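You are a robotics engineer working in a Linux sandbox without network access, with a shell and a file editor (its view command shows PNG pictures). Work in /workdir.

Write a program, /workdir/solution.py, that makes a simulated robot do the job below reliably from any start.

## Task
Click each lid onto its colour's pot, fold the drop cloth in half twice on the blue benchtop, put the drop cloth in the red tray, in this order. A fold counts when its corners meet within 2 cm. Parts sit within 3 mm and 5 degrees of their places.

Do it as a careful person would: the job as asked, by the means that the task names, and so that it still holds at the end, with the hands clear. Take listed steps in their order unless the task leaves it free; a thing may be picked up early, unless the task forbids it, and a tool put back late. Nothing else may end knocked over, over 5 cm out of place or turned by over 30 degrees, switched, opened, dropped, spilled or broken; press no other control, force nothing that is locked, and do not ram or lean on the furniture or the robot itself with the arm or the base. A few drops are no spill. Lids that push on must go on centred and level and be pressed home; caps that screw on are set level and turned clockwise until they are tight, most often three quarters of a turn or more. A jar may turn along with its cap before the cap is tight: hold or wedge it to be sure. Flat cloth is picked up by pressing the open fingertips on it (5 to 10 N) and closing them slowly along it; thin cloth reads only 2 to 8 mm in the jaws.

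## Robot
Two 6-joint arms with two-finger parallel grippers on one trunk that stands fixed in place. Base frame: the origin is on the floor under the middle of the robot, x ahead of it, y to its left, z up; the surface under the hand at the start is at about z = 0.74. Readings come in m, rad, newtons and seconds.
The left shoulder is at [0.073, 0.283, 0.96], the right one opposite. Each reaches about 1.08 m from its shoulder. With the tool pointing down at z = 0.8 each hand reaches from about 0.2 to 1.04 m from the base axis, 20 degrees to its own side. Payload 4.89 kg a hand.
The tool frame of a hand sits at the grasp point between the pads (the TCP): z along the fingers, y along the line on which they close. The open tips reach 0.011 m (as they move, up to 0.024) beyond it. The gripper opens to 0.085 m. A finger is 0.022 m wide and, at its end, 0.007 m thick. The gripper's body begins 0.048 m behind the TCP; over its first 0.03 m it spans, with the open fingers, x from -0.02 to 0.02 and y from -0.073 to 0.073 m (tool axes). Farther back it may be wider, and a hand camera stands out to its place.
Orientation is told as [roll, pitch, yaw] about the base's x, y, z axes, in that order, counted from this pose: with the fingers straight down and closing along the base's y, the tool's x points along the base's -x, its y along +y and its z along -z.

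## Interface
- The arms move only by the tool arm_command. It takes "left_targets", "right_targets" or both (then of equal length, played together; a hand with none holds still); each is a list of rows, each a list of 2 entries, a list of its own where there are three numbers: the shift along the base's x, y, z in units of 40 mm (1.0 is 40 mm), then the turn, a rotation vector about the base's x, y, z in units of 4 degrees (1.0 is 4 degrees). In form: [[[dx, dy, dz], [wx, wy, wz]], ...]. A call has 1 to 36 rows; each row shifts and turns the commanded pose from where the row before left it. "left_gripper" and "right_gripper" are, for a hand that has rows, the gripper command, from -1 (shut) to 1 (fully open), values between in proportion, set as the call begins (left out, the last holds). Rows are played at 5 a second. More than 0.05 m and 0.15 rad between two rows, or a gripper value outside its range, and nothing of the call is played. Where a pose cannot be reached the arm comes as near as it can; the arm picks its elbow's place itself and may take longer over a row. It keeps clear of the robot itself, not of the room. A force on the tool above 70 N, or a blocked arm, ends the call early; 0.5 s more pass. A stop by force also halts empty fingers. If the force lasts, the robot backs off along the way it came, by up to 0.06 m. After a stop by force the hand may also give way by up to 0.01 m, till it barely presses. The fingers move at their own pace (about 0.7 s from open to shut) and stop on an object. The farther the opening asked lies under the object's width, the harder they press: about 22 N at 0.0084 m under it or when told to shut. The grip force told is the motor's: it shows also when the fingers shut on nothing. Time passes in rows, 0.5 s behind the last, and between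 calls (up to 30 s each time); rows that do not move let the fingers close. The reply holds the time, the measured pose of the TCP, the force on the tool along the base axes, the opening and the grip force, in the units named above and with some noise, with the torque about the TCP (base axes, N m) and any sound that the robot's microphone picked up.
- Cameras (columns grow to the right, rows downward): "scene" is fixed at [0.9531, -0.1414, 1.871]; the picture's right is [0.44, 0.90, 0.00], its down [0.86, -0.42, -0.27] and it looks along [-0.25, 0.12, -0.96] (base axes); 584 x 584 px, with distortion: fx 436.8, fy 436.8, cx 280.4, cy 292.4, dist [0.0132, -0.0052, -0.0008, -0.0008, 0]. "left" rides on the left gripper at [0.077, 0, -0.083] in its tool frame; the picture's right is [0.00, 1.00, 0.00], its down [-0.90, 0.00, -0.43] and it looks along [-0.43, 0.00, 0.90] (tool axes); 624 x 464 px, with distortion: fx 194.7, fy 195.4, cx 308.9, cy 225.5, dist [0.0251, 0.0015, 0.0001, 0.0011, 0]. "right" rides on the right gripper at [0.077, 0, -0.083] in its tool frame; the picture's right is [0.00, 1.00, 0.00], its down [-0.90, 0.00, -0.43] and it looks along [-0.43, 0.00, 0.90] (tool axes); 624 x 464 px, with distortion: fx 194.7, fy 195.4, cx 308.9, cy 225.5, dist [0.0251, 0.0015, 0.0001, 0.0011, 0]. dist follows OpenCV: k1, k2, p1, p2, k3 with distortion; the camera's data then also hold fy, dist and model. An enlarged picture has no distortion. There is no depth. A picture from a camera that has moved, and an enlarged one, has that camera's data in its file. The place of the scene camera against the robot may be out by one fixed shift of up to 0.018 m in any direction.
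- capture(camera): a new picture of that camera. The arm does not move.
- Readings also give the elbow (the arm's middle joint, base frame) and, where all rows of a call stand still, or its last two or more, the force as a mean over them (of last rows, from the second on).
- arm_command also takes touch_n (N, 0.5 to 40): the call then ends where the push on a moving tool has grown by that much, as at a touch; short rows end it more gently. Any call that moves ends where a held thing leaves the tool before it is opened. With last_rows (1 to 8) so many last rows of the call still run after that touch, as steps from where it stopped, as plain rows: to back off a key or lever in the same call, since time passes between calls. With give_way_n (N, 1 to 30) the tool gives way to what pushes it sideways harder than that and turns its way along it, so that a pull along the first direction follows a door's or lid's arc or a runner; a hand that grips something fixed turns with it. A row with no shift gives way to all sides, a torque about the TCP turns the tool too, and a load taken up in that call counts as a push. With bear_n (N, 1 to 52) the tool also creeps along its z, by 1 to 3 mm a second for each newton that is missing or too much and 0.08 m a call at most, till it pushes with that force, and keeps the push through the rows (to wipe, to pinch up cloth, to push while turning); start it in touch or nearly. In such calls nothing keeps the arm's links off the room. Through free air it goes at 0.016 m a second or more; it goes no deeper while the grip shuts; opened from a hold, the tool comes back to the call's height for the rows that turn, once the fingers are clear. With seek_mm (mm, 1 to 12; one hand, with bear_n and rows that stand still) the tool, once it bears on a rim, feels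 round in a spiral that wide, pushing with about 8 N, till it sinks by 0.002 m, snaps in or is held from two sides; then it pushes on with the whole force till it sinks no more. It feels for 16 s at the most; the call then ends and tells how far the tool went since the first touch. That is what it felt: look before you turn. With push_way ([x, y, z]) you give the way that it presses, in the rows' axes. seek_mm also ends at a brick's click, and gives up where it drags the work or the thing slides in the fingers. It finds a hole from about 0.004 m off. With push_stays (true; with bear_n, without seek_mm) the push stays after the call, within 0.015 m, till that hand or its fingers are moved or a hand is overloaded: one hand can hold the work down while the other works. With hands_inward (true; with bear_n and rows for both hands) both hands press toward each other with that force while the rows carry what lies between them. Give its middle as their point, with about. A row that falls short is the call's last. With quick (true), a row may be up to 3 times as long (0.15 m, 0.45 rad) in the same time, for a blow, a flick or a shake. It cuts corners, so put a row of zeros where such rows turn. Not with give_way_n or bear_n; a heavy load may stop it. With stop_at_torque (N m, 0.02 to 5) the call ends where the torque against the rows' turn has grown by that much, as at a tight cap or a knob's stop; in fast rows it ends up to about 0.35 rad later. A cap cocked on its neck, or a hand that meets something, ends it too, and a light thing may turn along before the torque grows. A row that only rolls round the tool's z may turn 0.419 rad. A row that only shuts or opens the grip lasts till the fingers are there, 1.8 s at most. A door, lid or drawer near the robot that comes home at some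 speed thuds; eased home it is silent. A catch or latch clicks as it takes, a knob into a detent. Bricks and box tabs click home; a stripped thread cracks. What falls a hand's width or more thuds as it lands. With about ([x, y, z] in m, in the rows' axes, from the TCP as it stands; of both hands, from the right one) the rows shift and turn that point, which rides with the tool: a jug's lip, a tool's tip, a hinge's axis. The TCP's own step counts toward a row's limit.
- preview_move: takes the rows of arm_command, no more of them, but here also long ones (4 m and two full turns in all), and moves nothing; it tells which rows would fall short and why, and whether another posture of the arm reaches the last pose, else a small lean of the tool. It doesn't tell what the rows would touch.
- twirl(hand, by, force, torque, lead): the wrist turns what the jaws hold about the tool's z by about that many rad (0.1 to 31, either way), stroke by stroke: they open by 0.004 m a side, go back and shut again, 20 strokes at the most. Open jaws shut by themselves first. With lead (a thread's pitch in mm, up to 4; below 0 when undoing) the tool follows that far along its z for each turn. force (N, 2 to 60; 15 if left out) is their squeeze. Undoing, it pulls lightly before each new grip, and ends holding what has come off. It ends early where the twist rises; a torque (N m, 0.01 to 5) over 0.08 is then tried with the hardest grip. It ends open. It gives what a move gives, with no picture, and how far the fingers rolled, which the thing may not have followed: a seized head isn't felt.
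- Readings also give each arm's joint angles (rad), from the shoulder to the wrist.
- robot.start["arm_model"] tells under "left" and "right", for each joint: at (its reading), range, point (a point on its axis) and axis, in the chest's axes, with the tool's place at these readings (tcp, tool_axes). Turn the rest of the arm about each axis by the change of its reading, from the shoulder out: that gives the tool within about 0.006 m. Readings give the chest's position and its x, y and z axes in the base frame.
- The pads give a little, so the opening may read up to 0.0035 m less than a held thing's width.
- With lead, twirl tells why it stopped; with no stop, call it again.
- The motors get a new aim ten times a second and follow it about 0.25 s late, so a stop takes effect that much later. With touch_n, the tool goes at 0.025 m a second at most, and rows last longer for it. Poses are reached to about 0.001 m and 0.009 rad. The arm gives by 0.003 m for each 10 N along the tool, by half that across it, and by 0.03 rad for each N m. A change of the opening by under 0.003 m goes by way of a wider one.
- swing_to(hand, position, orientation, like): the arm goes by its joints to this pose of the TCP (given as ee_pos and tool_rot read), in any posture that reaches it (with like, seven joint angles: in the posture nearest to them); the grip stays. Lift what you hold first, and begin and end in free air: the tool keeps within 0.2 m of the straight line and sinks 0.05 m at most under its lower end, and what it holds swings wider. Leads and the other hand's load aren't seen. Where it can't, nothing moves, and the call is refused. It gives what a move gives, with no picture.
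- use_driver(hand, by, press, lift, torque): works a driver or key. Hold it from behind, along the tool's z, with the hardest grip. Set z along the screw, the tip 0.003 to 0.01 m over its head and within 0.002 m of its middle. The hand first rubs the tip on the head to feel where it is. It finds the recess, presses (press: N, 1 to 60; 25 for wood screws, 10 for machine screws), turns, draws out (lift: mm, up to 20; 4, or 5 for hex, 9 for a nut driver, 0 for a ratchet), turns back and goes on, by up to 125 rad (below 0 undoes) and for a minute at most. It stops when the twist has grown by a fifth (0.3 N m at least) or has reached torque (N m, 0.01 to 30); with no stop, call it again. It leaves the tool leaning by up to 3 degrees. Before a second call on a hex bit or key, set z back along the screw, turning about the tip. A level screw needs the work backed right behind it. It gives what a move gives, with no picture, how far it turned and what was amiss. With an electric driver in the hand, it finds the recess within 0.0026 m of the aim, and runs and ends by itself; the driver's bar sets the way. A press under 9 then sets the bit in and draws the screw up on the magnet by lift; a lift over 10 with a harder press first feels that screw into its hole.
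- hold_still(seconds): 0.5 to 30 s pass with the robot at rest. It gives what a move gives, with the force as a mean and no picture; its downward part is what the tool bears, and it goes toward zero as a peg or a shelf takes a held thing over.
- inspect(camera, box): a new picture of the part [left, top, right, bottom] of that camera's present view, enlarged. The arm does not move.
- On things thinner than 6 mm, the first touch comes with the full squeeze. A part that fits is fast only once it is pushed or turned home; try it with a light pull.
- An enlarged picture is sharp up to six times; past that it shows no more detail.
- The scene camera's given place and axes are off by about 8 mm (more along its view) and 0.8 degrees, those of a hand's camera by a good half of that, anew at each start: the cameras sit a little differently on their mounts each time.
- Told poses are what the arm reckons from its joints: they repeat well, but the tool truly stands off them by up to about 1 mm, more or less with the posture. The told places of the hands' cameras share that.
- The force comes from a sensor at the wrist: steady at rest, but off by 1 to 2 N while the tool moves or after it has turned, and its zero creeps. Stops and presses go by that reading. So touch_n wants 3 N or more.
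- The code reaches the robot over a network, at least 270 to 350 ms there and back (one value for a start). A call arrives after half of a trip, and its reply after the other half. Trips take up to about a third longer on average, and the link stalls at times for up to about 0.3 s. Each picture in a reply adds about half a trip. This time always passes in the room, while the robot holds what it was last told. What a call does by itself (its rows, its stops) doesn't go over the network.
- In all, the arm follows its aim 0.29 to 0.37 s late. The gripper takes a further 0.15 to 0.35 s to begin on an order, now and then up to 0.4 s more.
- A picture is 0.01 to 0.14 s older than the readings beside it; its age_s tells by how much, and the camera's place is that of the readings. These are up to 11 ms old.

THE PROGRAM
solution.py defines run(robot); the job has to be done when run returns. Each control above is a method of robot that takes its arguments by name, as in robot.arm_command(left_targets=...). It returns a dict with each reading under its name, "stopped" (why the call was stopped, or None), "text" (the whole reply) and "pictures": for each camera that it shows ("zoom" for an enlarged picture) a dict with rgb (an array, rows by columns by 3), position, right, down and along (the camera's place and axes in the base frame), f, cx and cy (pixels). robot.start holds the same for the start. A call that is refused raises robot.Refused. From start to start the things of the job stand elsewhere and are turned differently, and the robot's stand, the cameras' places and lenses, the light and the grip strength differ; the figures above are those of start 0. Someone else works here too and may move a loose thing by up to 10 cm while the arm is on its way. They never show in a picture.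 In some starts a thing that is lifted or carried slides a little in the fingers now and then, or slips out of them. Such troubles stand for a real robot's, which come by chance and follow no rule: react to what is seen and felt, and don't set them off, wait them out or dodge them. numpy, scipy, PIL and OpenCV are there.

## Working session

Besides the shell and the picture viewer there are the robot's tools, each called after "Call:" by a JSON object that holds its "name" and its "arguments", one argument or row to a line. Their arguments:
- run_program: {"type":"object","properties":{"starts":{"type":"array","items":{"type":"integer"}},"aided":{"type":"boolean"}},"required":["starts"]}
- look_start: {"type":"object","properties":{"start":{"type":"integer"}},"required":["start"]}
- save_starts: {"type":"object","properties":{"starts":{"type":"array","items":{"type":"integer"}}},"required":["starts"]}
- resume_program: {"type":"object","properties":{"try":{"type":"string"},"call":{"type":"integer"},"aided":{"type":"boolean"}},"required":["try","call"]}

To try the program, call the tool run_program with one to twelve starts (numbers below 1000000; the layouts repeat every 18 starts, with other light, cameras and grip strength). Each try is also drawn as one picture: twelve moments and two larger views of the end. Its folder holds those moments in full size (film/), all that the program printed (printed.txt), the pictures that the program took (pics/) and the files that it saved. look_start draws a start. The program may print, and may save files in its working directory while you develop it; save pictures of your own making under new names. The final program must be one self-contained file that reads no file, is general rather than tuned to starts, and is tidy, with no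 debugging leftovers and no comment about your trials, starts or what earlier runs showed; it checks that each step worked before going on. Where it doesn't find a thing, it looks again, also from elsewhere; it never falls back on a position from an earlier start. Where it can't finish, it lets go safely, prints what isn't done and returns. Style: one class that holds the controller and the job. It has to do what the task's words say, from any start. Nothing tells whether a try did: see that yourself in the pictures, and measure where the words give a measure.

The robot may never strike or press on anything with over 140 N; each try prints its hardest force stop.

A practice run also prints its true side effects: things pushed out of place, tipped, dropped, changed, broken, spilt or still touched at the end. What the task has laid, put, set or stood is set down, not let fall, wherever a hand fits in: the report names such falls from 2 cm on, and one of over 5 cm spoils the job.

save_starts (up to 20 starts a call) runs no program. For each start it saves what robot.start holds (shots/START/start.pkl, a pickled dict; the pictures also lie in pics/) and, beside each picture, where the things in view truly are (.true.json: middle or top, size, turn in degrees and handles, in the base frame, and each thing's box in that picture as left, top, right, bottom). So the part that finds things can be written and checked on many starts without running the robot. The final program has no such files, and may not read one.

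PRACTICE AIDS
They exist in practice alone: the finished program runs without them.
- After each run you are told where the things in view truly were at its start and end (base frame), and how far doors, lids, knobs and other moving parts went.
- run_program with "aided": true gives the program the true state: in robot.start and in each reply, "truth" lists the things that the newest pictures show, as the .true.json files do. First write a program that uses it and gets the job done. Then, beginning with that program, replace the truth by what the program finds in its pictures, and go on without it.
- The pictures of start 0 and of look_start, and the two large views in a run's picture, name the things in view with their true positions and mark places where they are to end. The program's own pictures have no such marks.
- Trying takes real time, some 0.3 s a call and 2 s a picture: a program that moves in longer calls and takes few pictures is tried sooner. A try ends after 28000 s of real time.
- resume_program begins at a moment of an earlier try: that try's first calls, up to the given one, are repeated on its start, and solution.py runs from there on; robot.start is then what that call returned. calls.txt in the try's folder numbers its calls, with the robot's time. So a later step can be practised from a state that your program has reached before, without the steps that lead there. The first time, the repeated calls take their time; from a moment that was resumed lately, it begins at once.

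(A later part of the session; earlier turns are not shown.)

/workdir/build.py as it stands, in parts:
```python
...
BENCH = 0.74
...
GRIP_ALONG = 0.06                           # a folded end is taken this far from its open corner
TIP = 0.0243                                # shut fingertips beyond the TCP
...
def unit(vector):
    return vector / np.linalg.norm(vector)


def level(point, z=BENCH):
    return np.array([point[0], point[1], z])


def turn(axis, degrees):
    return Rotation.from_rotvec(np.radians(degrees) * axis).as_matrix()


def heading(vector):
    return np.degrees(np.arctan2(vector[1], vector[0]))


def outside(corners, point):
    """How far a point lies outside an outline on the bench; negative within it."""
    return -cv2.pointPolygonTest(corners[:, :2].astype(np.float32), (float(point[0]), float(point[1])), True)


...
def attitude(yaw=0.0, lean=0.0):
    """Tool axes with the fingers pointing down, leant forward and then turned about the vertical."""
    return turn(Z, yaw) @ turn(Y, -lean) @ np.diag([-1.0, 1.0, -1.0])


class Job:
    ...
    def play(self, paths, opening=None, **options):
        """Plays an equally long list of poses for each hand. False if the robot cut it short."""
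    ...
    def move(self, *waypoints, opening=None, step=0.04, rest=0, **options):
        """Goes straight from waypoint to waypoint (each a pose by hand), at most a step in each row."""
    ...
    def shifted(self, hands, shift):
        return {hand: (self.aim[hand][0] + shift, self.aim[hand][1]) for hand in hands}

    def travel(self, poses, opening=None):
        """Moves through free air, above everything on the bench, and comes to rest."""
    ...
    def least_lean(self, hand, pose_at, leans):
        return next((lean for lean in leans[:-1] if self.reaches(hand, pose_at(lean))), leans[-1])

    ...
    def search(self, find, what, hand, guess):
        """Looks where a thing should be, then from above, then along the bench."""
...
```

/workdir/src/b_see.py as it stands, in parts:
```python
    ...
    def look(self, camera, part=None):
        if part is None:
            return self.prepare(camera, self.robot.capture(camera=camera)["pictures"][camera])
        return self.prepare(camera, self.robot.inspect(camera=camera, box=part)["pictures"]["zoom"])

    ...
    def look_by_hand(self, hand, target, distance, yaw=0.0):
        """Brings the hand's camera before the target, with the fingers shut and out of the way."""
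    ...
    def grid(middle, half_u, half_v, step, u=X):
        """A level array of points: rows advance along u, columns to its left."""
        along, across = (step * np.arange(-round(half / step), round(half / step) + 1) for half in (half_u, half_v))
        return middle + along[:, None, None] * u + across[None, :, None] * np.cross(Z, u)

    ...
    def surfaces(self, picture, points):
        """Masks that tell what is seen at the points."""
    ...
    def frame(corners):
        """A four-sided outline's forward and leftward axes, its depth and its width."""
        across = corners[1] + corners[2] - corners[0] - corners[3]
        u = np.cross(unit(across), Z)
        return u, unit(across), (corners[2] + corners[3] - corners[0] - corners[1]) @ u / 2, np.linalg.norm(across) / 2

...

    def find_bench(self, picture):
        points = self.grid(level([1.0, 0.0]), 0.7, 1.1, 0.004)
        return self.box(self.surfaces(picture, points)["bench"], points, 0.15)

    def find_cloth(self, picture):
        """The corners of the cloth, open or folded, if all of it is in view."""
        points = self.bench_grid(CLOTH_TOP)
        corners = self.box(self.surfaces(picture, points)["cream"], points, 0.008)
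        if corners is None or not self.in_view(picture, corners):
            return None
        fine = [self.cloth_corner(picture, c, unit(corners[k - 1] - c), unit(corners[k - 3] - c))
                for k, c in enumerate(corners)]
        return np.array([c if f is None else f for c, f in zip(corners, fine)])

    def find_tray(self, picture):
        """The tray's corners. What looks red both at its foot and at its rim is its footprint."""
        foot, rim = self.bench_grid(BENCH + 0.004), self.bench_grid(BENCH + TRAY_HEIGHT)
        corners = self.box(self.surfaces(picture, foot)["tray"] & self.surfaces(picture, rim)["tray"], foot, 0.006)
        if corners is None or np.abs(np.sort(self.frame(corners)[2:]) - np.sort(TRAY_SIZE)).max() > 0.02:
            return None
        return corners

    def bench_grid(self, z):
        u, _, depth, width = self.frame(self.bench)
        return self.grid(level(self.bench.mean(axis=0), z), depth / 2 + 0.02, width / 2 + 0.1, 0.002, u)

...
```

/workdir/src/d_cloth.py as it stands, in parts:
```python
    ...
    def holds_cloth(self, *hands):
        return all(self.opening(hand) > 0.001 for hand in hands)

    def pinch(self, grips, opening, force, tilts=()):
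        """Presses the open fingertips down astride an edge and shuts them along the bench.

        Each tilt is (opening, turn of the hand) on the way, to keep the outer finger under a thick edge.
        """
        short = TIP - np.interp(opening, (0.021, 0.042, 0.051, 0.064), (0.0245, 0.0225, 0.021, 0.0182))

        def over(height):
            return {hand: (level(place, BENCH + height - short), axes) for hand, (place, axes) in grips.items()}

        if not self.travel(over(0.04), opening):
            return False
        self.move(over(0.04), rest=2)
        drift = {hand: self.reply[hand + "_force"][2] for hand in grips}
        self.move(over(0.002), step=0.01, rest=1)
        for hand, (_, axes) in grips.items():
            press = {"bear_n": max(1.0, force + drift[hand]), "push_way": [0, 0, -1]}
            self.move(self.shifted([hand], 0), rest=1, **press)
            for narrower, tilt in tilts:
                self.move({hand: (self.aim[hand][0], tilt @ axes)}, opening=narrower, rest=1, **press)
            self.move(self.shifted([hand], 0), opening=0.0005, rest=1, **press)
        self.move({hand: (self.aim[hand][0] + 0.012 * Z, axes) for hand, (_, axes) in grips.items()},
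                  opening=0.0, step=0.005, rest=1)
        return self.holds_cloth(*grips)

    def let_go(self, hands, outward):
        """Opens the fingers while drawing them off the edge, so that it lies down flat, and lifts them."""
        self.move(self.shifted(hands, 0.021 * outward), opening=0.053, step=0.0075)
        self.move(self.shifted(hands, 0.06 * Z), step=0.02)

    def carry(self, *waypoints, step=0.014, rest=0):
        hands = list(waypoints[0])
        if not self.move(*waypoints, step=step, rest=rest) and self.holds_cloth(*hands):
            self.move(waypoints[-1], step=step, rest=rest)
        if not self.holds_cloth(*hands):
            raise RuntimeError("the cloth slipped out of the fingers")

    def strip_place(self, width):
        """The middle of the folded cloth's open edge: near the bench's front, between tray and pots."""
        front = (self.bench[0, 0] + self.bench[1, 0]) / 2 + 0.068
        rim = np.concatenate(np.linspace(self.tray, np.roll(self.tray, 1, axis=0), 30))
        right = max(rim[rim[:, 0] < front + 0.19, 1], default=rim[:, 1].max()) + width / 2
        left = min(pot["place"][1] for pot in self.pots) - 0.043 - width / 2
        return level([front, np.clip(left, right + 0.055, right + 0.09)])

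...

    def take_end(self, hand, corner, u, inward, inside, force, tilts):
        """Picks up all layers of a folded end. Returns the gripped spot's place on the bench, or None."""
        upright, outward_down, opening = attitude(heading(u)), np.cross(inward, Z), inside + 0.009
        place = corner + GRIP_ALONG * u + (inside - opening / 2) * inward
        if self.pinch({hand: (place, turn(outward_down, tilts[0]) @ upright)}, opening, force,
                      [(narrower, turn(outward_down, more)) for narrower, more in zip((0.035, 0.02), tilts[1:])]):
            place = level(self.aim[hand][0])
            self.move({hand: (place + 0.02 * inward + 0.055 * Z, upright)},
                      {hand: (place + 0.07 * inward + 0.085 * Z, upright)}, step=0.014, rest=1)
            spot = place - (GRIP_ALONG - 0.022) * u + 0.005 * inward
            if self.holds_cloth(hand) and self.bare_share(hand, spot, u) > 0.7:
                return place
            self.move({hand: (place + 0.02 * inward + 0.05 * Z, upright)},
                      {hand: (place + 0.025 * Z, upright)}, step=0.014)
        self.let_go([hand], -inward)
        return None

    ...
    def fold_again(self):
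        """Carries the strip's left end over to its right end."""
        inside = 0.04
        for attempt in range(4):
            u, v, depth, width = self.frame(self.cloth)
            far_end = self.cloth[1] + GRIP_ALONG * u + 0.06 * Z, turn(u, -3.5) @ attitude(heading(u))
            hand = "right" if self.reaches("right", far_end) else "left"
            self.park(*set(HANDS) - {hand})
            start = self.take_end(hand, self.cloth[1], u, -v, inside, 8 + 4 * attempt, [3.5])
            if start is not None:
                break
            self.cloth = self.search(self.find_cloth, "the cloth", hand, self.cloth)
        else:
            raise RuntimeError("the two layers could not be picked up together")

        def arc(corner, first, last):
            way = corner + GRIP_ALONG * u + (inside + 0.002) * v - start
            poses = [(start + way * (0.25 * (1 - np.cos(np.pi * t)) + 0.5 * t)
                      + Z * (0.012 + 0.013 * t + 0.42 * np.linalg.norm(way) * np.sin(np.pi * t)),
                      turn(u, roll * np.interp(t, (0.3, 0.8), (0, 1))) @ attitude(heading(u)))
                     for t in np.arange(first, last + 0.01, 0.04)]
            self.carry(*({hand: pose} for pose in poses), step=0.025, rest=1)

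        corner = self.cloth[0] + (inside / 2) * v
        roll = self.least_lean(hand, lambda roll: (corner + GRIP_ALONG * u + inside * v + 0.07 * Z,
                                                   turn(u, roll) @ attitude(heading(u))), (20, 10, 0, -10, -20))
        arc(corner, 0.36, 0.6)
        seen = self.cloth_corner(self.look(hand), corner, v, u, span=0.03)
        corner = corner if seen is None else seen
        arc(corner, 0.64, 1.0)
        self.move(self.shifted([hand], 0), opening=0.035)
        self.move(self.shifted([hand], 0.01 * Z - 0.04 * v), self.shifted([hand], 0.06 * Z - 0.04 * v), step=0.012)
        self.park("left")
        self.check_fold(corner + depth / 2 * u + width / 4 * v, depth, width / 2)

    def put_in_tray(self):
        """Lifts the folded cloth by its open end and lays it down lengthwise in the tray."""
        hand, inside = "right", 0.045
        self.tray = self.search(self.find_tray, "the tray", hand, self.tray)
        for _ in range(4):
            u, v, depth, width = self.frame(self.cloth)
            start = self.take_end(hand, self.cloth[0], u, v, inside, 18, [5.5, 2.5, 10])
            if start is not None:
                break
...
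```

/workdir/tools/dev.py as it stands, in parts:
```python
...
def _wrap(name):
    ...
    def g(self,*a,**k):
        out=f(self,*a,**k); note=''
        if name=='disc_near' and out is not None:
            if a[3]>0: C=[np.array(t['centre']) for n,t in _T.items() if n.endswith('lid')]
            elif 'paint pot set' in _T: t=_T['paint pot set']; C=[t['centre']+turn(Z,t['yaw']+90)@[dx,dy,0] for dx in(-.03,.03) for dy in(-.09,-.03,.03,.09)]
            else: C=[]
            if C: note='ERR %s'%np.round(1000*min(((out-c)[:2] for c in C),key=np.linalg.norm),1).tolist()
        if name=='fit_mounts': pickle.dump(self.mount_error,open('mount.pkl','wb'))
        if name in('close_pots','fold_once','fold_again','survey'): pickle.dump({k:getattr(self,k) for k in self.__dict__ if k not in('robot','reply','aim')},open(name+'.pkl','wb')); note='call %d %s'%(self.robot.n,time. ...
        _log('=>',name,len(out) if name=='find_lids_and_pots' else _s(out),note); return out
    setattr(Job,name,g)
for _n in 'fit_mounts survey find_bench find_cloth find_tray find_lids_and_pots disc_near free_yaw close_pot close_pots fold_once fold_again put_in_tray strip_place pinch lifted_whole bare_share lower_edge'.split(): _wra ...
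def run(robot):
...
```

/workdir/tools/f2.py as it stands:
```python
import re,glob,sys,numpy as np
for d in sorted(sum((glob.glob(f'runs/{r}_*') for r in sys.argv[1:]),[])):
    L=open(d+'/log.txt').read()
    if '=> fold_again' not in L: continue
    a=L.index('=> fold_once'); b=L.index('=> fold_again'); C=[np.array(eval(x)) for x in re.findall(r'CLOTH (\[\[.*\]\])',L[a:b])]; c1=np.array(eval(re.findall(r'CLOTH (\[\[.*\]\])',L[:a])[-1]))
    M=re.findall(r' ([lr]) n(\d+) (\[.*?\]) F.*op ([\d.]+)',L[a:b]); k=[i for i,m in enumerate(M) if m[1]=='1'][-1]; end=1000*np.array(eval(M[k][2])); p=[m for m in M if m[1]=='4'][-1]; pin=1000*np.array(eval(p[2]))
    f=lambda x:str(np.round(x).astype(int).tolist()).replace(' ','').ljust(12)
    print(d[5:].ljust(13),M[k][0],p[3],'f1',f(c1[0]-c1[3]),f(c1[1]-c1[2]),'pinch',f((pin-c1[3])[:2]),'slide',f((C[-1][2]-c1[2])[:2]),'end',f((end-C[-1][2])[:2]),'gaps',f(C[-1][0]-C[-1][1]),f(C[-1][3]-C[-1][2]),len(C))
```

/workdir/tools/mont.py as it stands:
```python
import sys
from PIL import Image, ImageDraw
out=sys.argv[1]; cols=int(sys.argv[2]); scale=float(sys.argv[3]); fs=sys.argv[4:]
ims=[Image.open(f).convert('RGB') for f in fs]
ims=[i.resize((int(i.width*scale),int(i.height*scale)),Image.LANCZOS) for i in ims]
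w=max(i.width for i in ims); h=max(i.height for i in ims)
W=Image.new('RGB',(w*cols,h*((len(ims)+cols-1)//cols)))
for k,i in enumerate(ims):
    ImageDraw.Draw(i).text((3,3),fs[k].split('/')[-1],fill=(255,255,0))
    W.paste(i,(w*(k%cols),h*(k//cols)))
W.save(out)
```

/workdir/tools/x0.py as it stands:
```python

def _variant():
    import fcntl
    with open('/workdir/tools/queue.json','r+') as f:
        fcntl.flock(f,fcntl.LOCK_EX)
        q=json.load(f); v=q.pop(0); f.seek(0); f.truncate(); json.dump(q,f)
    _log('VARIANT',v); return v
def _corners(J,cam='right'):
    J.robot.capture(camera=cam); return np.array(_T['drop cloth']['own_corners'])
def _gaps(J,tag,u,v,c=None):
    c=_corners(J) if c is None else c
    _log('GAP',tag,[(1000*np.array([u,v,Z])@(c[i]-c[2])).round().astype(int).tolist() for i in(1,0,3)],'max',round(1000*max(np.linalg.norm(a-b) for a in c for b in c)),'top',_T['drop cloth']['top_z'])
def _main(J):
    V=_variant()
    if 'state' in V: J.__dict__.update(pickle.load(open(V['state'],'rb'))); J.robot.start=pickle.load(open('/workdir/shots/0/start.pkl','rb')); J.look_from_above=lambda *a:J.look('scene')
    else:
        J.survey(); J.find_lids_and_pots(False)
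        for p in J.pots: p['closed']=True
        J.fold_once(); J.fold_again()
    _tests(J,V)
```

```bash
cd /workdir && python3 - <<'E'
s=open('src/b_see.py').read()
a=s.index("    def find_bench"); b=s.index("    def find_cloth")
s=s[:a]+'''    def find_bench(self, picture):
        """The corners of the bench, which the robot faces squarely."""
        points = self.grid(level([1.0, 0.0]), 0.7, 1.1, 0.004)
        blue = self.surfaces(picture, points)["bench"]
        if blue.mean() < 0.05:
            return None
        rows, columns = (np.flatnonzero(count > 0.3 * count.max())[[0, -1]] for count in (blue.sum(axis=1), blue.sum(axis=0)))
        return points[rows[[0, 0, 1, 1]], columns[[0, 1, 1, 0]]]

    def find_front(self, picture, y):
        """Sets the bench's front edge exactly, from a near picture of it."""
        points = self.grid(level([self.bench[0, 0], y]), 0.03, 0.2, 0.001)
        share = self.surfaces(picture, points)["bench"].mean(axis=1)
        if share.max() > 0.1 > 2 * share.min():
            self.bench[:2, 0] = points[np.argmax(share > share.max() / 2), 0, 0]

'''+s[b:]
open('src/b_see.py','w').write(s)

s=open('src/d_cloth.py').read()
a=s.index("    def pinch"); b=s.index("    def let_go")
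s=s[:a]+'''    def set_on(self, poses, opening, force, height):
        """Sets the open fingertips down. Returns for each hand the options that keep it pressing."""
        short = TIP - np.interp(opening, (0.021, 0.042, 0.051, 0.064, 0.085), (0.0245, 0.0225, 0.021, 0.0182, 0.011))

        def over(height):
            return {hand: (level(place, BENCH + height - short), axes) for hand, (place, axes) in poses.items()}

        if not self.travel(over(height + 0.04), opening):
            raise RuntimeError("the cloth is out of reach")
        self.move(over(height + 0.04), rest=2)
        presses = {hand: {"bear_n": max(1.0, force + self.reply[hand + "_force"][2]), "push_way": [0, 0, -1]}
                   for hand in poses}
        self.move(over(height), step=0.01, rest=1)
        for hand, press in presses.items():
            self.move(self.shifted([hand], 0), rest=1, **press)
        return presses

    def pinch(self, poses, opening, force):
        """Presses the open fingertips down astride an edge and shuts them along the bench."""
        for hand, press in self.set_on(poses, opening, force, 0.002).items():
            self.move(self.shifted([hand], 0), opening=0.0005, rest=1, **press)
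        self.move({hand: (self.aim[hand][0] + 0.012 * Z, axes) for hand, (_, axes) in poses.items()},
                  opening=0.0, step=0.005, rest=1)
        return self.holds_cloth(*poses)

'''+s[b:]
s=s.replace("front = (self.bench[0, 0] + self.bench[1, 0]) / 2 + 0.068","front = self.bench[0, 0] + 0.055")
s=s.replace("inward, inside, force, tilts):","inward, inside, force):").replace('''turn(outward_down, tilts[0]) @ upright)}, opening, force,
                      [(narrower, turn(outward_down, more)) for narrower, more in zip((0.035, 0.02), tilts[1:])]):''','''turn(outward_down, 3.5) @ upright)}, opening, force):''').replace(", 8 + 4 * attempt, [3.5])",", 8 + 4 * attempt)")
s=s.replace("way = corner + GRIP_ALONG * u + (inside + 0.002) * v - start","way = corner + (GRIP_ALONG - 0.004) * u + (inside + 0.004) * v - start")
s=s.replace("self.move(self.shifted([hand], 0.01 * Z - 0.04 * v), self.shifted([hand], 0.06 * Z - 0.04 * v), step=0.012)","self.move(self.shifted([hand], 0.01 * Z - 0.025 * v), self.shifted([hand], 0.06 * Z - 0.04 * v), step=0.012)")
a=s.index("    def put_in_tray")
s=s[:a]+'''    def slide(self, hand, middle, yaw, goal):
        """Slides the folded cloth under the spread fingertips until its length points straight ahead."""
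        press = self.set_on({hand: (middle, attitude(yaw))}, 0.08, 8, 0.008)[hand]
        start = self.aim[hand][0]
        rows = 2 + int(max(np.linalg.norm(goal - middle) / 0.008, abs(yaw + 90) / 3))
        self.play({hand: [(start + part * (goal - middle), attitude(yaw - part * (yaw + 90)))
                          for part in np.minimum(np.arange(1, rows + 3) / rows, 1)]}, **press)
        self.move(self.shifted([hand], 0.05 * Z), step=0.015)

    def slide_over_edge(self, hand, overhang):
        """Turns the folded cloth's open end to the robot and lets it stand out over the bench's front."""
        u, v, depth, width = self.frame(self.cloth)
        open_end, inward = self.cloth[[0, 3]].mean(axis=0), v
        y = max(open_end[1] + width / 2 + 0.02, -0.16)
        for _ in range(4):
            self.slide(hand, open_end + 0.09 * inward, heading(inward) - 90, level([self.bench[0, 0] - overhang + 0.09, y]))
            picture = self.look_by_hand(hand, [self.bench[0, 0] + 0.04, y], 0.3, -90)
            self.find_front(picture, y)
            self.cloth = self.find_cloth(picture)
            open_end, inward = self.cloth[:2].mean(axis=0), self.frame(self.cloth)[0]
            if abs(self.bench[0, 0] - overhang - open_end[0]) < 0.004 and abs(heading(inward)) < 4:
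                return

    def clamp(self, hand, place):
        """Takes what stands out over the bench's front between the fingers, one below and one above it."""
        def pose(lean, back=0.0, rise=0.0):
            return place - back * X + rise * Z, turn(Y, -lean) @ attitude(-90)

        lean = self.least_lean(hand, lambda lean: pose(lean, 0.06), (65, 60, 55, 50, 45))
        self.travel({hand: pose(lean, 0.04)}, 0.07)
        self.move({hand: pose(lean)}, step=0.01, rest=1)
        self.move({hand: pose(lean)}, opening=0.0)
        self.move({hand: pose(lean, 0.0, 0.012)}, step=0.005, rest=1)
        return lean

    def put_in_tray(self, overhang=0.025, along=0.058, end_lean=20):
        """Lifts the folded cloth by its open end and lays it down lengthwise in the tray."""
        hand = "right"
        self.tray = self.search(self.find_tray, "the tray", hand, self.tray)
        self.slide_over_edge(hand, overhang)
        _, _, length, breadth = self.frame(self.cloth)
        start = np.array([self.bench[0, 0] - 0.001, self.cloth[1, 1] - along, BENCH + 0.005])
        lean = self.clamp(hand, start)
        hang = length - overhang
        self.carry(*({hand: (start + forward * X + height * Z, turn(Y, -lean * part) @ attitude(-90))}
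                     for forward, height, part in ((0.02, 0.06, 0.6), (0.09, hang + 0.07, 0))), rest=1)

        def over_tray(forward, height, lean):
            way, across, depth, width = self.frame(self.tray)
            u = way if depth > width else across
            v = np.cross(Z, u)
            place = self.tray.mean(axis=0) + (breadth / 2 - along) * v + (overhang - length / 2 + forward) * u
            return place + height * Z, turn(v, -lean) @ attitude(heading(u) - 90)

        def within_reach(forward, height, lean):
            lean = self.least_lean(hand, lambda lean: over_tray(forward, height, lean), range(lean, 51, 10))
            return {hand: over_tray(forward, height, lean)}

        self.carry(within_reach(hang, hang + 0.07, 20), rest=1)
        seen = self.find_tray(self.look(hand))
        self.tray = self.tray if seen is None else seen
        self.carry(*(within_reach(*point) for point in ((hang, hang + 0.07, 20), (hang - 0.01, hang + 0.02, 20),
                                                        (hang - 0.06, hang - 0.02, 20), (0.01, 0.04, end_lean), (0, 0.025, end_lean))), rest=1)
        self.let_go([hand], -unit(level(self.aim[hand][1][:, 1], 0)))
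        self.cloth = self.search(self.find_cloth, "the cloth", hand, self.tray)
        if max(outside(self.tray, corner) for corner in self.cloth) > 0.005:
            raise RuntimeError("the cloth lies over the tray's rim")

'''
open('src/d_cloth.py','w').write(s)
s=open('src/b_see.py').read()
s=s.replace("depth / 2 + 0.02, width / 2 + 0.1, 0.002, u)","depth / 2 + 0.05, width / 2 + 0.1, 0.002, u)")
open('src/b_see.py','w').write(s)
s=open('tools/dev.py').read()
s=s.replace("lifted_whole","find_front clamp").replace("        if name=='fit_mounts'","        if name=='find_front' and 'blue benchtop' in _T: note='ERR %.1f'%(1000*(self.bench[0,0]+.35-_T['blue benchtop']['top'][0]))\n        if name=='fit_mounts'")
open('tools/dev.py','w').write(s)
import json
json.dump([{'k':dict(overhang=o,along=a)} for o,a in ((.022,.058),(.026,.058),(.03,.058),(.022,.05),(.026,.05),(.026,.068))],open('/workdir/tools/queue.json','w'))
E
cat > tools/x3.py <<'E'

def _tests(J,V): J.put_in_tray(**V['k'])
E
./mk tools/dev.py tools/x0.py tools/x3.py
```

```text
871 solution.py
```

Call:
{"name": "run_program", "arguments": {
  "starts": [1,2,6,9,19,37],
  "aided": true
}}

```text
start 1: the program ran to its end; ended at 204 s after 104 calls; force stops 0; side effects: none; picture: runs/026_start1/film.png
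truly, at the start (base frame, m): red pot lid middle [0.741, 0.264, 0.746], turned 4.0 degrees; orange pot lid middle [0.611, 0.209, 0.746], turned -29.0 degrees; yellow pot lid middle [0.692, 0.331, 0.746], turned -31.0 degrees; green pot lid middle [0.667, 0.42, 0.746], turned -95.0 degrees; blue pot lid middle [0.74, 0.511, 0.746], turned -67.0 degrees; purple pot lid middle [0.765, 0.349, 0.746], turned -170.0 degrees; pink pot lid middle [0.822, 0.455, 0.746], turned 171.0 degrees; black pot lid middle [0.596, 0.325, 0.746], turned -121.0 degrees; drop cloth middle [0.79, -0.09, 0.741], its own corners [[0.638, 0.107, 0.741], [0.643, -0.29, 0.741], [0.94, -0.283, 0.741], [0.935, 0.105, 0.741]], 100% lying open; blue benchtop top [0.935, -0.05, 0.74], turned 0.0 degrees; cloth tray top [0.901, -0.447, 0.744], turned -88.0 degrees; paint pot set middle [0.865, 0.285, 0.758], turned -90.0 degrees; red tray middle [0.901, -0.447, 0.755], turned -88.0 degrees
truly, at the end (base frame, m): red pot lid middle [0.741, 0.264, 0.746], turned 4.0 degrees; orange pot lid middle [0.611, 0.209, 0.746], turned -29.0 degrees; yellow pot lid middle [0.692, 0.331, 0.746], turned -31.0 degrees; green pot lid middle [0.667, 0.42, 0.746], turned -95.0 degrees; blue pot lid middle [0.74, 0.511, 0.746], turned -67.0 degrees; purple pot lid middle [0.765, 0.349, 0.746], turned -170.0 degrees; pink pot lid middle [0.822, 0.455, 0.746], turned 171.0 degrees; black pot lid middle [0.596, 0.325, 0.746], turned -121.0 degrees; drop cloth middle [0.873, -0.445, 0.751], its own corners [[0.78, -0.384, 0.772], [0.783, -0.388, 0.751], [0.775, -0.386, 0.758], [0.786, -0.383, 0.776]], 25% lying open; blue benchtop top [0.935, -0.05, 0.74], turned 0.0 degrees; cloth tray top [0.896, -0.447, 0.744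], turned -88.0 degrees; red tray middle [0.896, -0.447, 0.755], turned -88.0 degrees

start 2: the program ran to its end; ended at 228 s after 115 calls; force stops 0; side effects: none; picture: runs/026_start2/film.png
truly, at the start (base frame, m): red pot lid middle [0.639, 0.242, 0.746], turned -157.0 degrees; orange pot lid middle [0.628, 0.095, 0.746], turned -38.0 degrees; yellow pot lid middle [0.73, 0.422, 0.746], turned 99.0 degrees; green pot lid middle [0.717, 0.207, 0.746], turned -4.0 degrees; blue pot lid middle [0.673, 0.307, 0.746], turned 178.0 degrees; purple pot lid middle [0.757, 0.108, 0.746], turned 43.0 degrees; pink pot lid middle [0.751, 0.289, 0.746], turned -94.0 degrees; black pot lid middle [0.608, 0.177, 0.746], turned 8.0 degrees; drop cloth middle [0.8, -0.178, 0.741], its own corners [[0.637, 0.01, 0.741], [0.665, -0.386, 0.741], [0.961, -0.362, 0.741], [0.934, 0.024, 0.741]], 100% lying open; blue benchtop top [0.935, -0.15, 0.74], turned 0.0 degrees; cloth tray top [0.89, -0.566, 0.744], turned -109.0 degrees; paint pot set middle [0.865, 0.185, 0.758], turned -90.0 degrees
truly, at the end (base frame, m): red pot lid middle [0.639, 0.242, 0.746], turned -157.0 degrees; orange pot lid middle [0.628, 0.095, 0.746], turned -38.0 degrees; yellow pot lid middle [0.73, 0.422, 0.746], turned 99.0 degrees; green pot lid middle [0.717, 0.207, 0.746], turned -4.0 degrees; blue pot lid middle [0.673, 0.307, 0.746], turned 178.0 degrees; purple pot lid middle [0.757, 0.108, 0.746], turned 43.0 degrees; pink pot lid middle [0.751, 0.289, 0.746], turned -94.0 degrees; black pot lid middle [0.608, 0.177, 0.746], turned 8.0 degrees; drop cloth middle [0.904, -0.502, 0.758], its own corners [[0.847, -0.361, 0.742], [0.829, -0.467, 0.755],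 [0.821, -0.472, 0.748], [0.838, -0.423, 0.744]], 29% lying open; blue benchtop top [0.935, -0.15, 0.74], turned 0.0 degrees; cloth tray top [0.89, -0.566, 0.744], turned -109.0 degrees; red tray middle [0.89, -0.566, 0.755], turned -109.0 degrees
crashed

start 6: the program ran to its end; ended at 211 s after 107 calls; force stops 0; side effects: none; picture: runs/026_start6/film.png
truly, at the start (base frame, m): red pot lid middle [0.958, 0.501, 0.746], turned -121.0 degrees; orange pot lid middle [0.794, 0.367, 0.746], turned 89.0 degrees; yellow pot lid middle [0.735, 0.36, 0.746], turned 92.0 degrees; green pot lid middle [0.788, 0.285, 0.746], turned -145.0 degrees; blue pot lid middle [0.789, 0.167, 0.746], turned 76.0 degrees; purple pot lid middle [0.708, 0.227, 0.746], turned -22.0 degrees; pink pot lid middle [0.785, 0.428, 0.746], turned -6.0 degrees; black pot lid middle [0.662, 0.347, 0.746], turned 48.0 degrees; drop cloth middle [0.903, -0.096, 0.741], its own corners [[0.735, 0.087, 0.741], [0.773, -0.308, 0.741], [1.069, -0.276, 0.741], [1.031, 0.11, 0.741]], 100% lying open; blue benchtop top [0.985, -0.05, 0.74], turned 0.0 degrees; cloth tray top [0.873, -0.472, 0.744], turned -88.0 degrees; paint pot set middle [0.915, 0.285, 0.758], turned -90.0 degrees
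truly, at the end (base frame, m): red pot lid middle [0.958, 0.501, 0.746], turned -121.0 degrees; orange pot lid middle [0.794, 0.367, 0.746], turned 89.0 degrees; yellow pot lid middle [0.735, 0.36, 0.746], turned 92.0 degrees; green pot lid middle [0.788, 0.285, 0.746], turned -145.0 degrees; blue pot lid middle [0.789, 0.167, 0.746], turned 76.0 degrees; purple pot lid middle [0.708, 0.227, 0.746], turned -22.0 degrees; pink pot lid middle [0.785, 0.428, 0.746], turned -6.0 degrees; black pot lid middle [0.662, 0.347, 0.746], turned 48.0 degrees; drop cloth middle [0.863, -0.465, 0.748], its own corners [[0.766, -0.398, 0.75], [0.757, -0.404, 0.746], [0.758, -0.407, 0.745], [0.773, -0.399, 0.753]], 27% lying open; blue benchtop top [0.985, -0.05, 0.74], turned 0.0 degrees; cloth tray top [0.87, -0.472, 0.744], turned -88.0 degrees; red tray middle [0.87, -0.472, 0.755], turned -88.0 degrees

start 9: the program ran to its end; ended at 211 s after 106 calls; force stops 0; side effects: none; picture: runs/026_start9/film.png
truly, at the start (base frame, m): red pot lid middle [0.739, 0.282, 0.746], turned 44.0 degrees; orange pot lid middle [0.662, 0.086, 0.746], turned -109.0 degrees; yellow pot lid middle [0.607, 0.192, 0.746], turned 15.0 degrees; green pot lid middle [0.834, 0.391, 0.746], turned 146.0 degrees; blue pot lid middle [0.638, 0.279, 0.746], turned -44.0 degrees; purple pot lid middle [0.764, 0.169, 0.746], turned 1.0 degrees; pink pot lid middle [0.751, 0.443, 0.746], turned 40.0 degrees; black pot lid middle [0.751, 0.08, 0.746], turned -91.0 degrees; drop cloth middle [0.82, -0.191, 0.741], its own corners [[0.651, -0.009, 0.741], [0.692, -0.404, 0.741], [0.987, -0.37, 0.741], [0.947, 0.016, 0.741]], 100% lying open; blue benchtop top [0.935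, -0.15, 0.74], turned 0.0 degrees; cloth tray top [0.876, -0.541, 0.744], turned -86.0 degrees; paint pot set middle [0.865, 0.185, 0.758], turned -90.0 degrees
truly, at the end (base frame, m): red pot lid middle [0.739, 0.282, 0.746], turned 44.0 degrees; orange pot lid middle [0.662, 0.086, 0.746], turned -109.0 degrees; yellow pot lid middle [0.607, 0.192, 0.746], turned 15.0 degrees; green pot lid middle [0.834, 0.391, 0.746], turned 146.0 degrees; blue pot lid middle [0.638, 0.279, 0.746], turned -44.0 degrees; purple pot lid middle [0.764, 0.169, 0.746], turned 1.0 degrees; pink pot lid middle [0.751, 0.443, 0.746], turned 40.0 degrees; black pot lid middle [0.751, 0.08, 0.746], turned -91.0 degrees; drop cloth middle [0.846, -0.539, 0.749], its own corners [[0.749, -0.476, 0.767], [0.747, -0.482, 0.758], [0.741, -0.488, 0.758], [0.756, -0.477, 0.768]], 26% lying open; blue benchtop top [0.935, -0.15, 0.74], turned 0.0 degrees; cloth tray top [0.864, -0.541, 0.744], turned -85.0 degrees; red tray middle [0.864, -0.541, 0.755], turned -85.0 degrees

start 19: the program ran to its end; ended at 208 s after 104 calls; force stops 0; side effects: none; picture: runs/026_start19/film.png
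truly, at the start (base frame, m): red pot lid middle [0.741, 0.264, 0.746], turned 4.0 degrees; orange pot lid middle [0.611, 0.209, 0.746], turned -29.0 degrees; yellow pot lid middle [0.692, 0.331, 0.746], turned -31.0 degrees; green pot lid middle [0.667, 0.42, 0.746], turned -95.0 degrees; blue pot lid middle [0.74, 0.511, 0.746], turned -67.0 degrees; purple pot lid middle [0.765, 0.349, 0.746], turned -170.0 degrees; pink pot lid middle [0.822, 0.455, 0.746], turned 171.0 degrees; black pot lid middle [0.596, 0.325, 0.746], turned -121.0 degrees; drop cloth middle [0.79, -0.09, 0.741], its own corners [[0.638, 0.107, 0.741], [0.643, -0.29, 0.741], [0.94, -0.283, 0.741], [0.935, 0.105, 0.741]], 100% lying open; blue benchtop top [0.935, -0.05, 0.74], turned 0.0 degrees; cloth tray top [0.901, -0.447, 0.744], turned -88.0 degrees; paint pot set middle [0.865, 0.285, 0.758], turned -90.0 degrees
truly, at the end (base frame, m): red pot lid middle [0.741, 0.264, 0.746], turned 4.0 degrees; orange pot lid middle [0.611, 0.209, 0.746], turned -29.0 degrees; yellow pot lid middle [0.692, 0.331, 0.746], turned -31.0 degrees; green pot lid middle [0.667, 0.42, 0.746], turned -95.0 degrees; blue pot lid middle [0.74, 0.511, 0.746], turned -67.0 degrees; purple pot lid middle [0.765, 0.349, 0.746], turned -170.0 degrees; pink pot lid middle [0.822, 0.455, 0.746], turned 171.0 degrees; black pot lid middle [0.596, 0.325, 0.746], turned -121.0 degrees; drop cloth middle [0.895, -0.441, 0.756], its own corners [[0.794, -0.375, 0.745], [0.794, -0.412, 0.745], [0.893, -0.486, 0.745], [0.8, -0.374, 0.746]], 25% lying open; blue benchtop top [0.935, -0.05, 0.74], turned 0.0 degrees; cloth tray top [0.901, -0.447, 0.744], turned -88.0 degrees; red tray middle [0.901, -0.447, 0.755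], turned -88.0 degrees

start 37: the program ran to its end; ended at 210 s after 105 calls; force stops 0; side effects: none; picture: runs/026_start37/film.png
truly, at the start (base frame, m): red pot lid middle [0.741, 0.264, 0.746], turned 4.0 degrees; orange pot lid middle [0.611, 0.209, 0.746], turned -29.0 degrees; yellow pot lid middle [0.692, 0.331, 0.746], turned -31.0 degrees; green pot lid middle [0.667, 0.42, 0.746], turned -95.0 degrees; blue pot lid middle [0.74, 0.511, 0.746], turned -67.0 degrees; purple pot lid middle [0.765, 0.349, 0.746], turned -170.0 degrees; pink pot lid middle [0.822, 0.455, 0.746], turned 171.0 degrees; black pot lid middle [0.596, 0.325, 0.746], turned -121.0 degrees; drop cloth middle [0.79, -0.09, 0.741], its own corners [[0.638, 0.107, 0.741], [0.643, -0.29, 0.741], [0.94, -0.283, 0.741], [0.935, 0.105, 0.741]], 100% lying open; blue benchtop top [0.935, -0.05, 0.74], turned 0.0 degrees; cloth tray top [0.901, -0.447, 0.744], turned -88.0 degrees; paint pot set middle [0.865, 0.285, 0.758], turned -90.0 degrees
truly, at the end (base frame, m): red pot lid middle [0.741, 0.264, 0.746], turned 4.0 degrees; orange pot lid middle [0.611, 0.209, 0.746], turned -29.0 degrees; yellow pot lid middle [0.692, 0.331, 0.746], turned -31.0 degrees; green pot lid middle [0.667, 0.42, 0.746], turned -95.0 degrees; blue pot lid middle [0.74, 0.511, 0.746], turned -67.0 degrees; purple pot lid middle [0.765, 0.349, 0.746], turned -170.0 degrees; pink pot lid middle [0.822, 0.455, 0.746], turned 171.0 degrees; black pot lid middle [0.596, 0.325, 0.746], turned -121.0 degrees; drop cloth middle [0.892, -0.44, 0.752], its own corners [[0.782, -0.384, 0.764], [0.797, -0.407, 0.745], [0.951, -0.394, 0.746], [0.797, -0.373, 0.766]], 25% lying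 open; blue benchtop top [0.935, -0.05, 0.74], turned 0.0 degrees; cloth tray top [0.901, -0.447, 0.744], turned -88.0 degrees; red tray middle [0.901, -0.447, 0.755], turned -88.0 degrees
```

```bash
cd /workdir && python3 tools/f2.py 026; for s in 1 2 6 9 19 37; do echo == $s; grep VARIANT runs/026_start$s/log.txt; sed -n '/=> fold_again/,$p' runs/026_start$s/log.txt | grep -B1 -E "CLOTH|=> (clamp|find_front)|Error" | grep -E "CLOTH|=> (clamp|find_front)|Error| n4 " | cut -c1-140; done; python3 tools/mont.py /tmp/m.png 4 0.5 $(for s in 1 2 6 9 19 37; do ls runs/026_start$s/pics/*zoom.png | tail -2; done)
```

```text
026_start1    r 0.0052 f1 [3,-3,3]     [-2,2,3]     pinch [56,-13]     slide [0,16]       end [58,36]      gaps [7,-3,8]     [3,3,11]     3
026_start19   r 0.0064 f1 [-2,-4,3]    [2,0,4]      pinch [59,-13]     slide [-1,16]      end [55,35]      gaps [-3,0,6]     [-3,5,10]    3
026_start2    r 0.0036 f1 [3,-1,3]     [-7,5,1]     pinch [58,-12]     slide [1,15]       end [49,33]      gaps [-8,34,37]   [-16,82,8]   3
026_start37   r 0.0049 f1 [0,-5,3]     [0,2,2]      pinch [58,-13]     slide [-1,16]      end [59,36]      gaps [2,-3,5]     [1,3,10]     3
026_start6    r 0.0048 f1 [-3,-5,3]    [2,0,4]      pinch [57,-15]     slide [-1,16]      end [56,35]      gaps [-4,1,4]     [-3,5,12]    3
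026_start9    r 0.0053 f1 [0,-3,3]     [-4,3,2]     pinch [59,-12]     slide [0,14]       end [53,30]      gaps [-3,-3,7]    [-5,3,12]    3
== 1
VARIANT {'k': {'overhang': 0.022, 'along': 0.058}}
75 inspect right CLOTH [[643, -244, 10], [636, -241, 2], [641, -243, 1], [644, -240, 12]] top 0.759
84 inspect right CLOTH [[552, -51, 6], [556, -45, -1], [554, -50, -4], [556, -52, 9]] top 0.757
=> find_front None ERR -7.0
89 173.4  r n4 [0.5547, -0.1039, 0.767] F[-0.1, -5.6, 0.5] op 0.0044 
=> clamp 65 
93 capture right CLOTH [[994, -369, 271], [974, -371, 262], [970, -376, 262], [998, -368, 269]] top 1.011
104 inspect right CLOTH [[780, -384, 32], [783, -388, 11], [775, -386, 18], [786, -383, 36]] top 0.777
== 2
VARIANT {'k': {'overhang': 0.026, 'along': 0.058}}
75 inspect right CLOTH [[624, -286, 38], [632, -320, 1], [641, -324, 1], [625, -242, 9]] top 0.778
84 inspect right CLOTH [[590, -78, 35], [551, -93, -5], [549, -102, -9], [630, -79, 10]] top 0.775
=> find_front None ERR -11.0
93 inspect right CLOTH [[581, -76, 38], [551, -90, -6], [549, -98, -12], [629, -76, 10]] top 0.778
=> find_front None ERR -12.0
99 195.2  r n4 [0.55, -0.1387, 0.7671] F[3.8, -0.7, -1.1] op 0.0028 
=> clamp 65 
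103 210.6  r n4 [0.9786, -0.5738, 0.9933] F[2.8, -0.2, -1.7] op 0.0024 
104 capture right CLOTH [[848, -359, 3], [992, -528, 250], [983, -534, 251], [838, -423, 3]] top 0.992
115 inspect right CLOTH [[847, -361, 2], [829, -467, 15], [821, -472, 8], [838, -423, 4]] top 0.796
    raise RuntimeError("the cloth lies over the tray's rim")
RuntimeError: the cloth lies over the tray's rim
== 6
VARIANT {'k': {'overhang': 0.026, 'along': 0.05}}
78 inspect right CLOTH [[685, -265, 8], [689, -266, 4], [692, -266, 1], [689, -261, 13]] top 0.76
87 inspect right CLOTH [[603, -69, 3], [603, -73, -2], [604, -76, -6], [607, -73, 11]] top 0.758
=> find_front None ERR -10.0
92 180.7  r n4 [0.6015, -0.1196, 0.7676] F[-1.7, 6.5, -2.1] op 0.0041 
=> clamp 65 
96 capture right CLOTH [[962, -393, 264], [947, -402, 259], [948, -405, 258], [975, -395, 263]] top 1.004
107 inspect right CLOTH [[766, -398, 10], [757, -404, 6], [758, -407, 5], [773, -399, 13]] top 0.762
== 9
VARIANT {'k': {'overhang': 0.022, 'along': 0.05}}
77 inspect right CLOTH [[629, -336, 9], [632, -333, 2], [639, -336, 1], [634, -333, 13]] top 0.761
86 inspect right CLOTH [[555, -79, 8], [558, -82, 1], [556, -89, -2], [559, -83, 12]] top 0.76
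=> find_front None ERR -9.0
91 179.6  r n4 [0.5524, -0.1297, 0.7669] F[1.1, -0.2, 0.3] op 0.0044 
=> clamp 65 
95 capture right CLOTH [[974, -457, 273], [955, -466, 264], [959, -470, 267], [980, -460, 271]] top 1.013
106 inspect right CLOTH [[749, -476, 27], [747, -482, 18], [741, -488, 18], [756, -477, 28]] top 0.769
== 19
VARIANT {'k': {'overhang': 0.026, 'along': 0.068}}
75 inspect right CLOTH [[631, -240, 9], [634, -240, 3], [637, -241, 1], [634, -236, 11]] top 0.759
84 inspect right CLOTH [[550, -47, -11], [555, -51, -19], [557, -54, -21], [549, -50, 3]] top 0.754
=> find_front None ERR -8.0
89 177.4  r n4 [0.5543, -0.1139, 0.7674] F[1.2, 4.8, -0.4] op 0.0035 
=> clamp 65 
93 capture right CLOTH [[955, -383, 251], [961, -431, 229], [936, -474, 66], [993, -367, 264]] top 1.008
104 inspect right CLOTH [[794, -375, 5], [794, -412, 5], [893, -486, 5], [800, -374, 6]] top 0.772
== 37
VARIANT {'k': {'overhang': 0.03, 'along': 0.058}}
75 inspect right CLOTH [[637, -245, 7], [635, -242, 2], [639, -244, 1], [640, -241, 11]] top 0.759
84 inspect right CLOTH [[550, -49, -13], [556, -47, -17], [557, -51, -22], [548, -52, 3]] top 0.754
=> find_front None ERR -7.0
89 179.3  r n4 [0.5567, -0.1068, 0.7666] F[-0.2, 1.2, 0.4] op 0.0032 
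=> clamp 65 
93 capture right CLOTH [[974, -374, 268], [969, -403, 226], [994, -413, 45], [981, -365, 260]] top 1.008
105 inspect right CLOTH [[782, -384, 24], [797, -407, 5], [951, -394, 6], [797, -373, 26]] top 0.775
```

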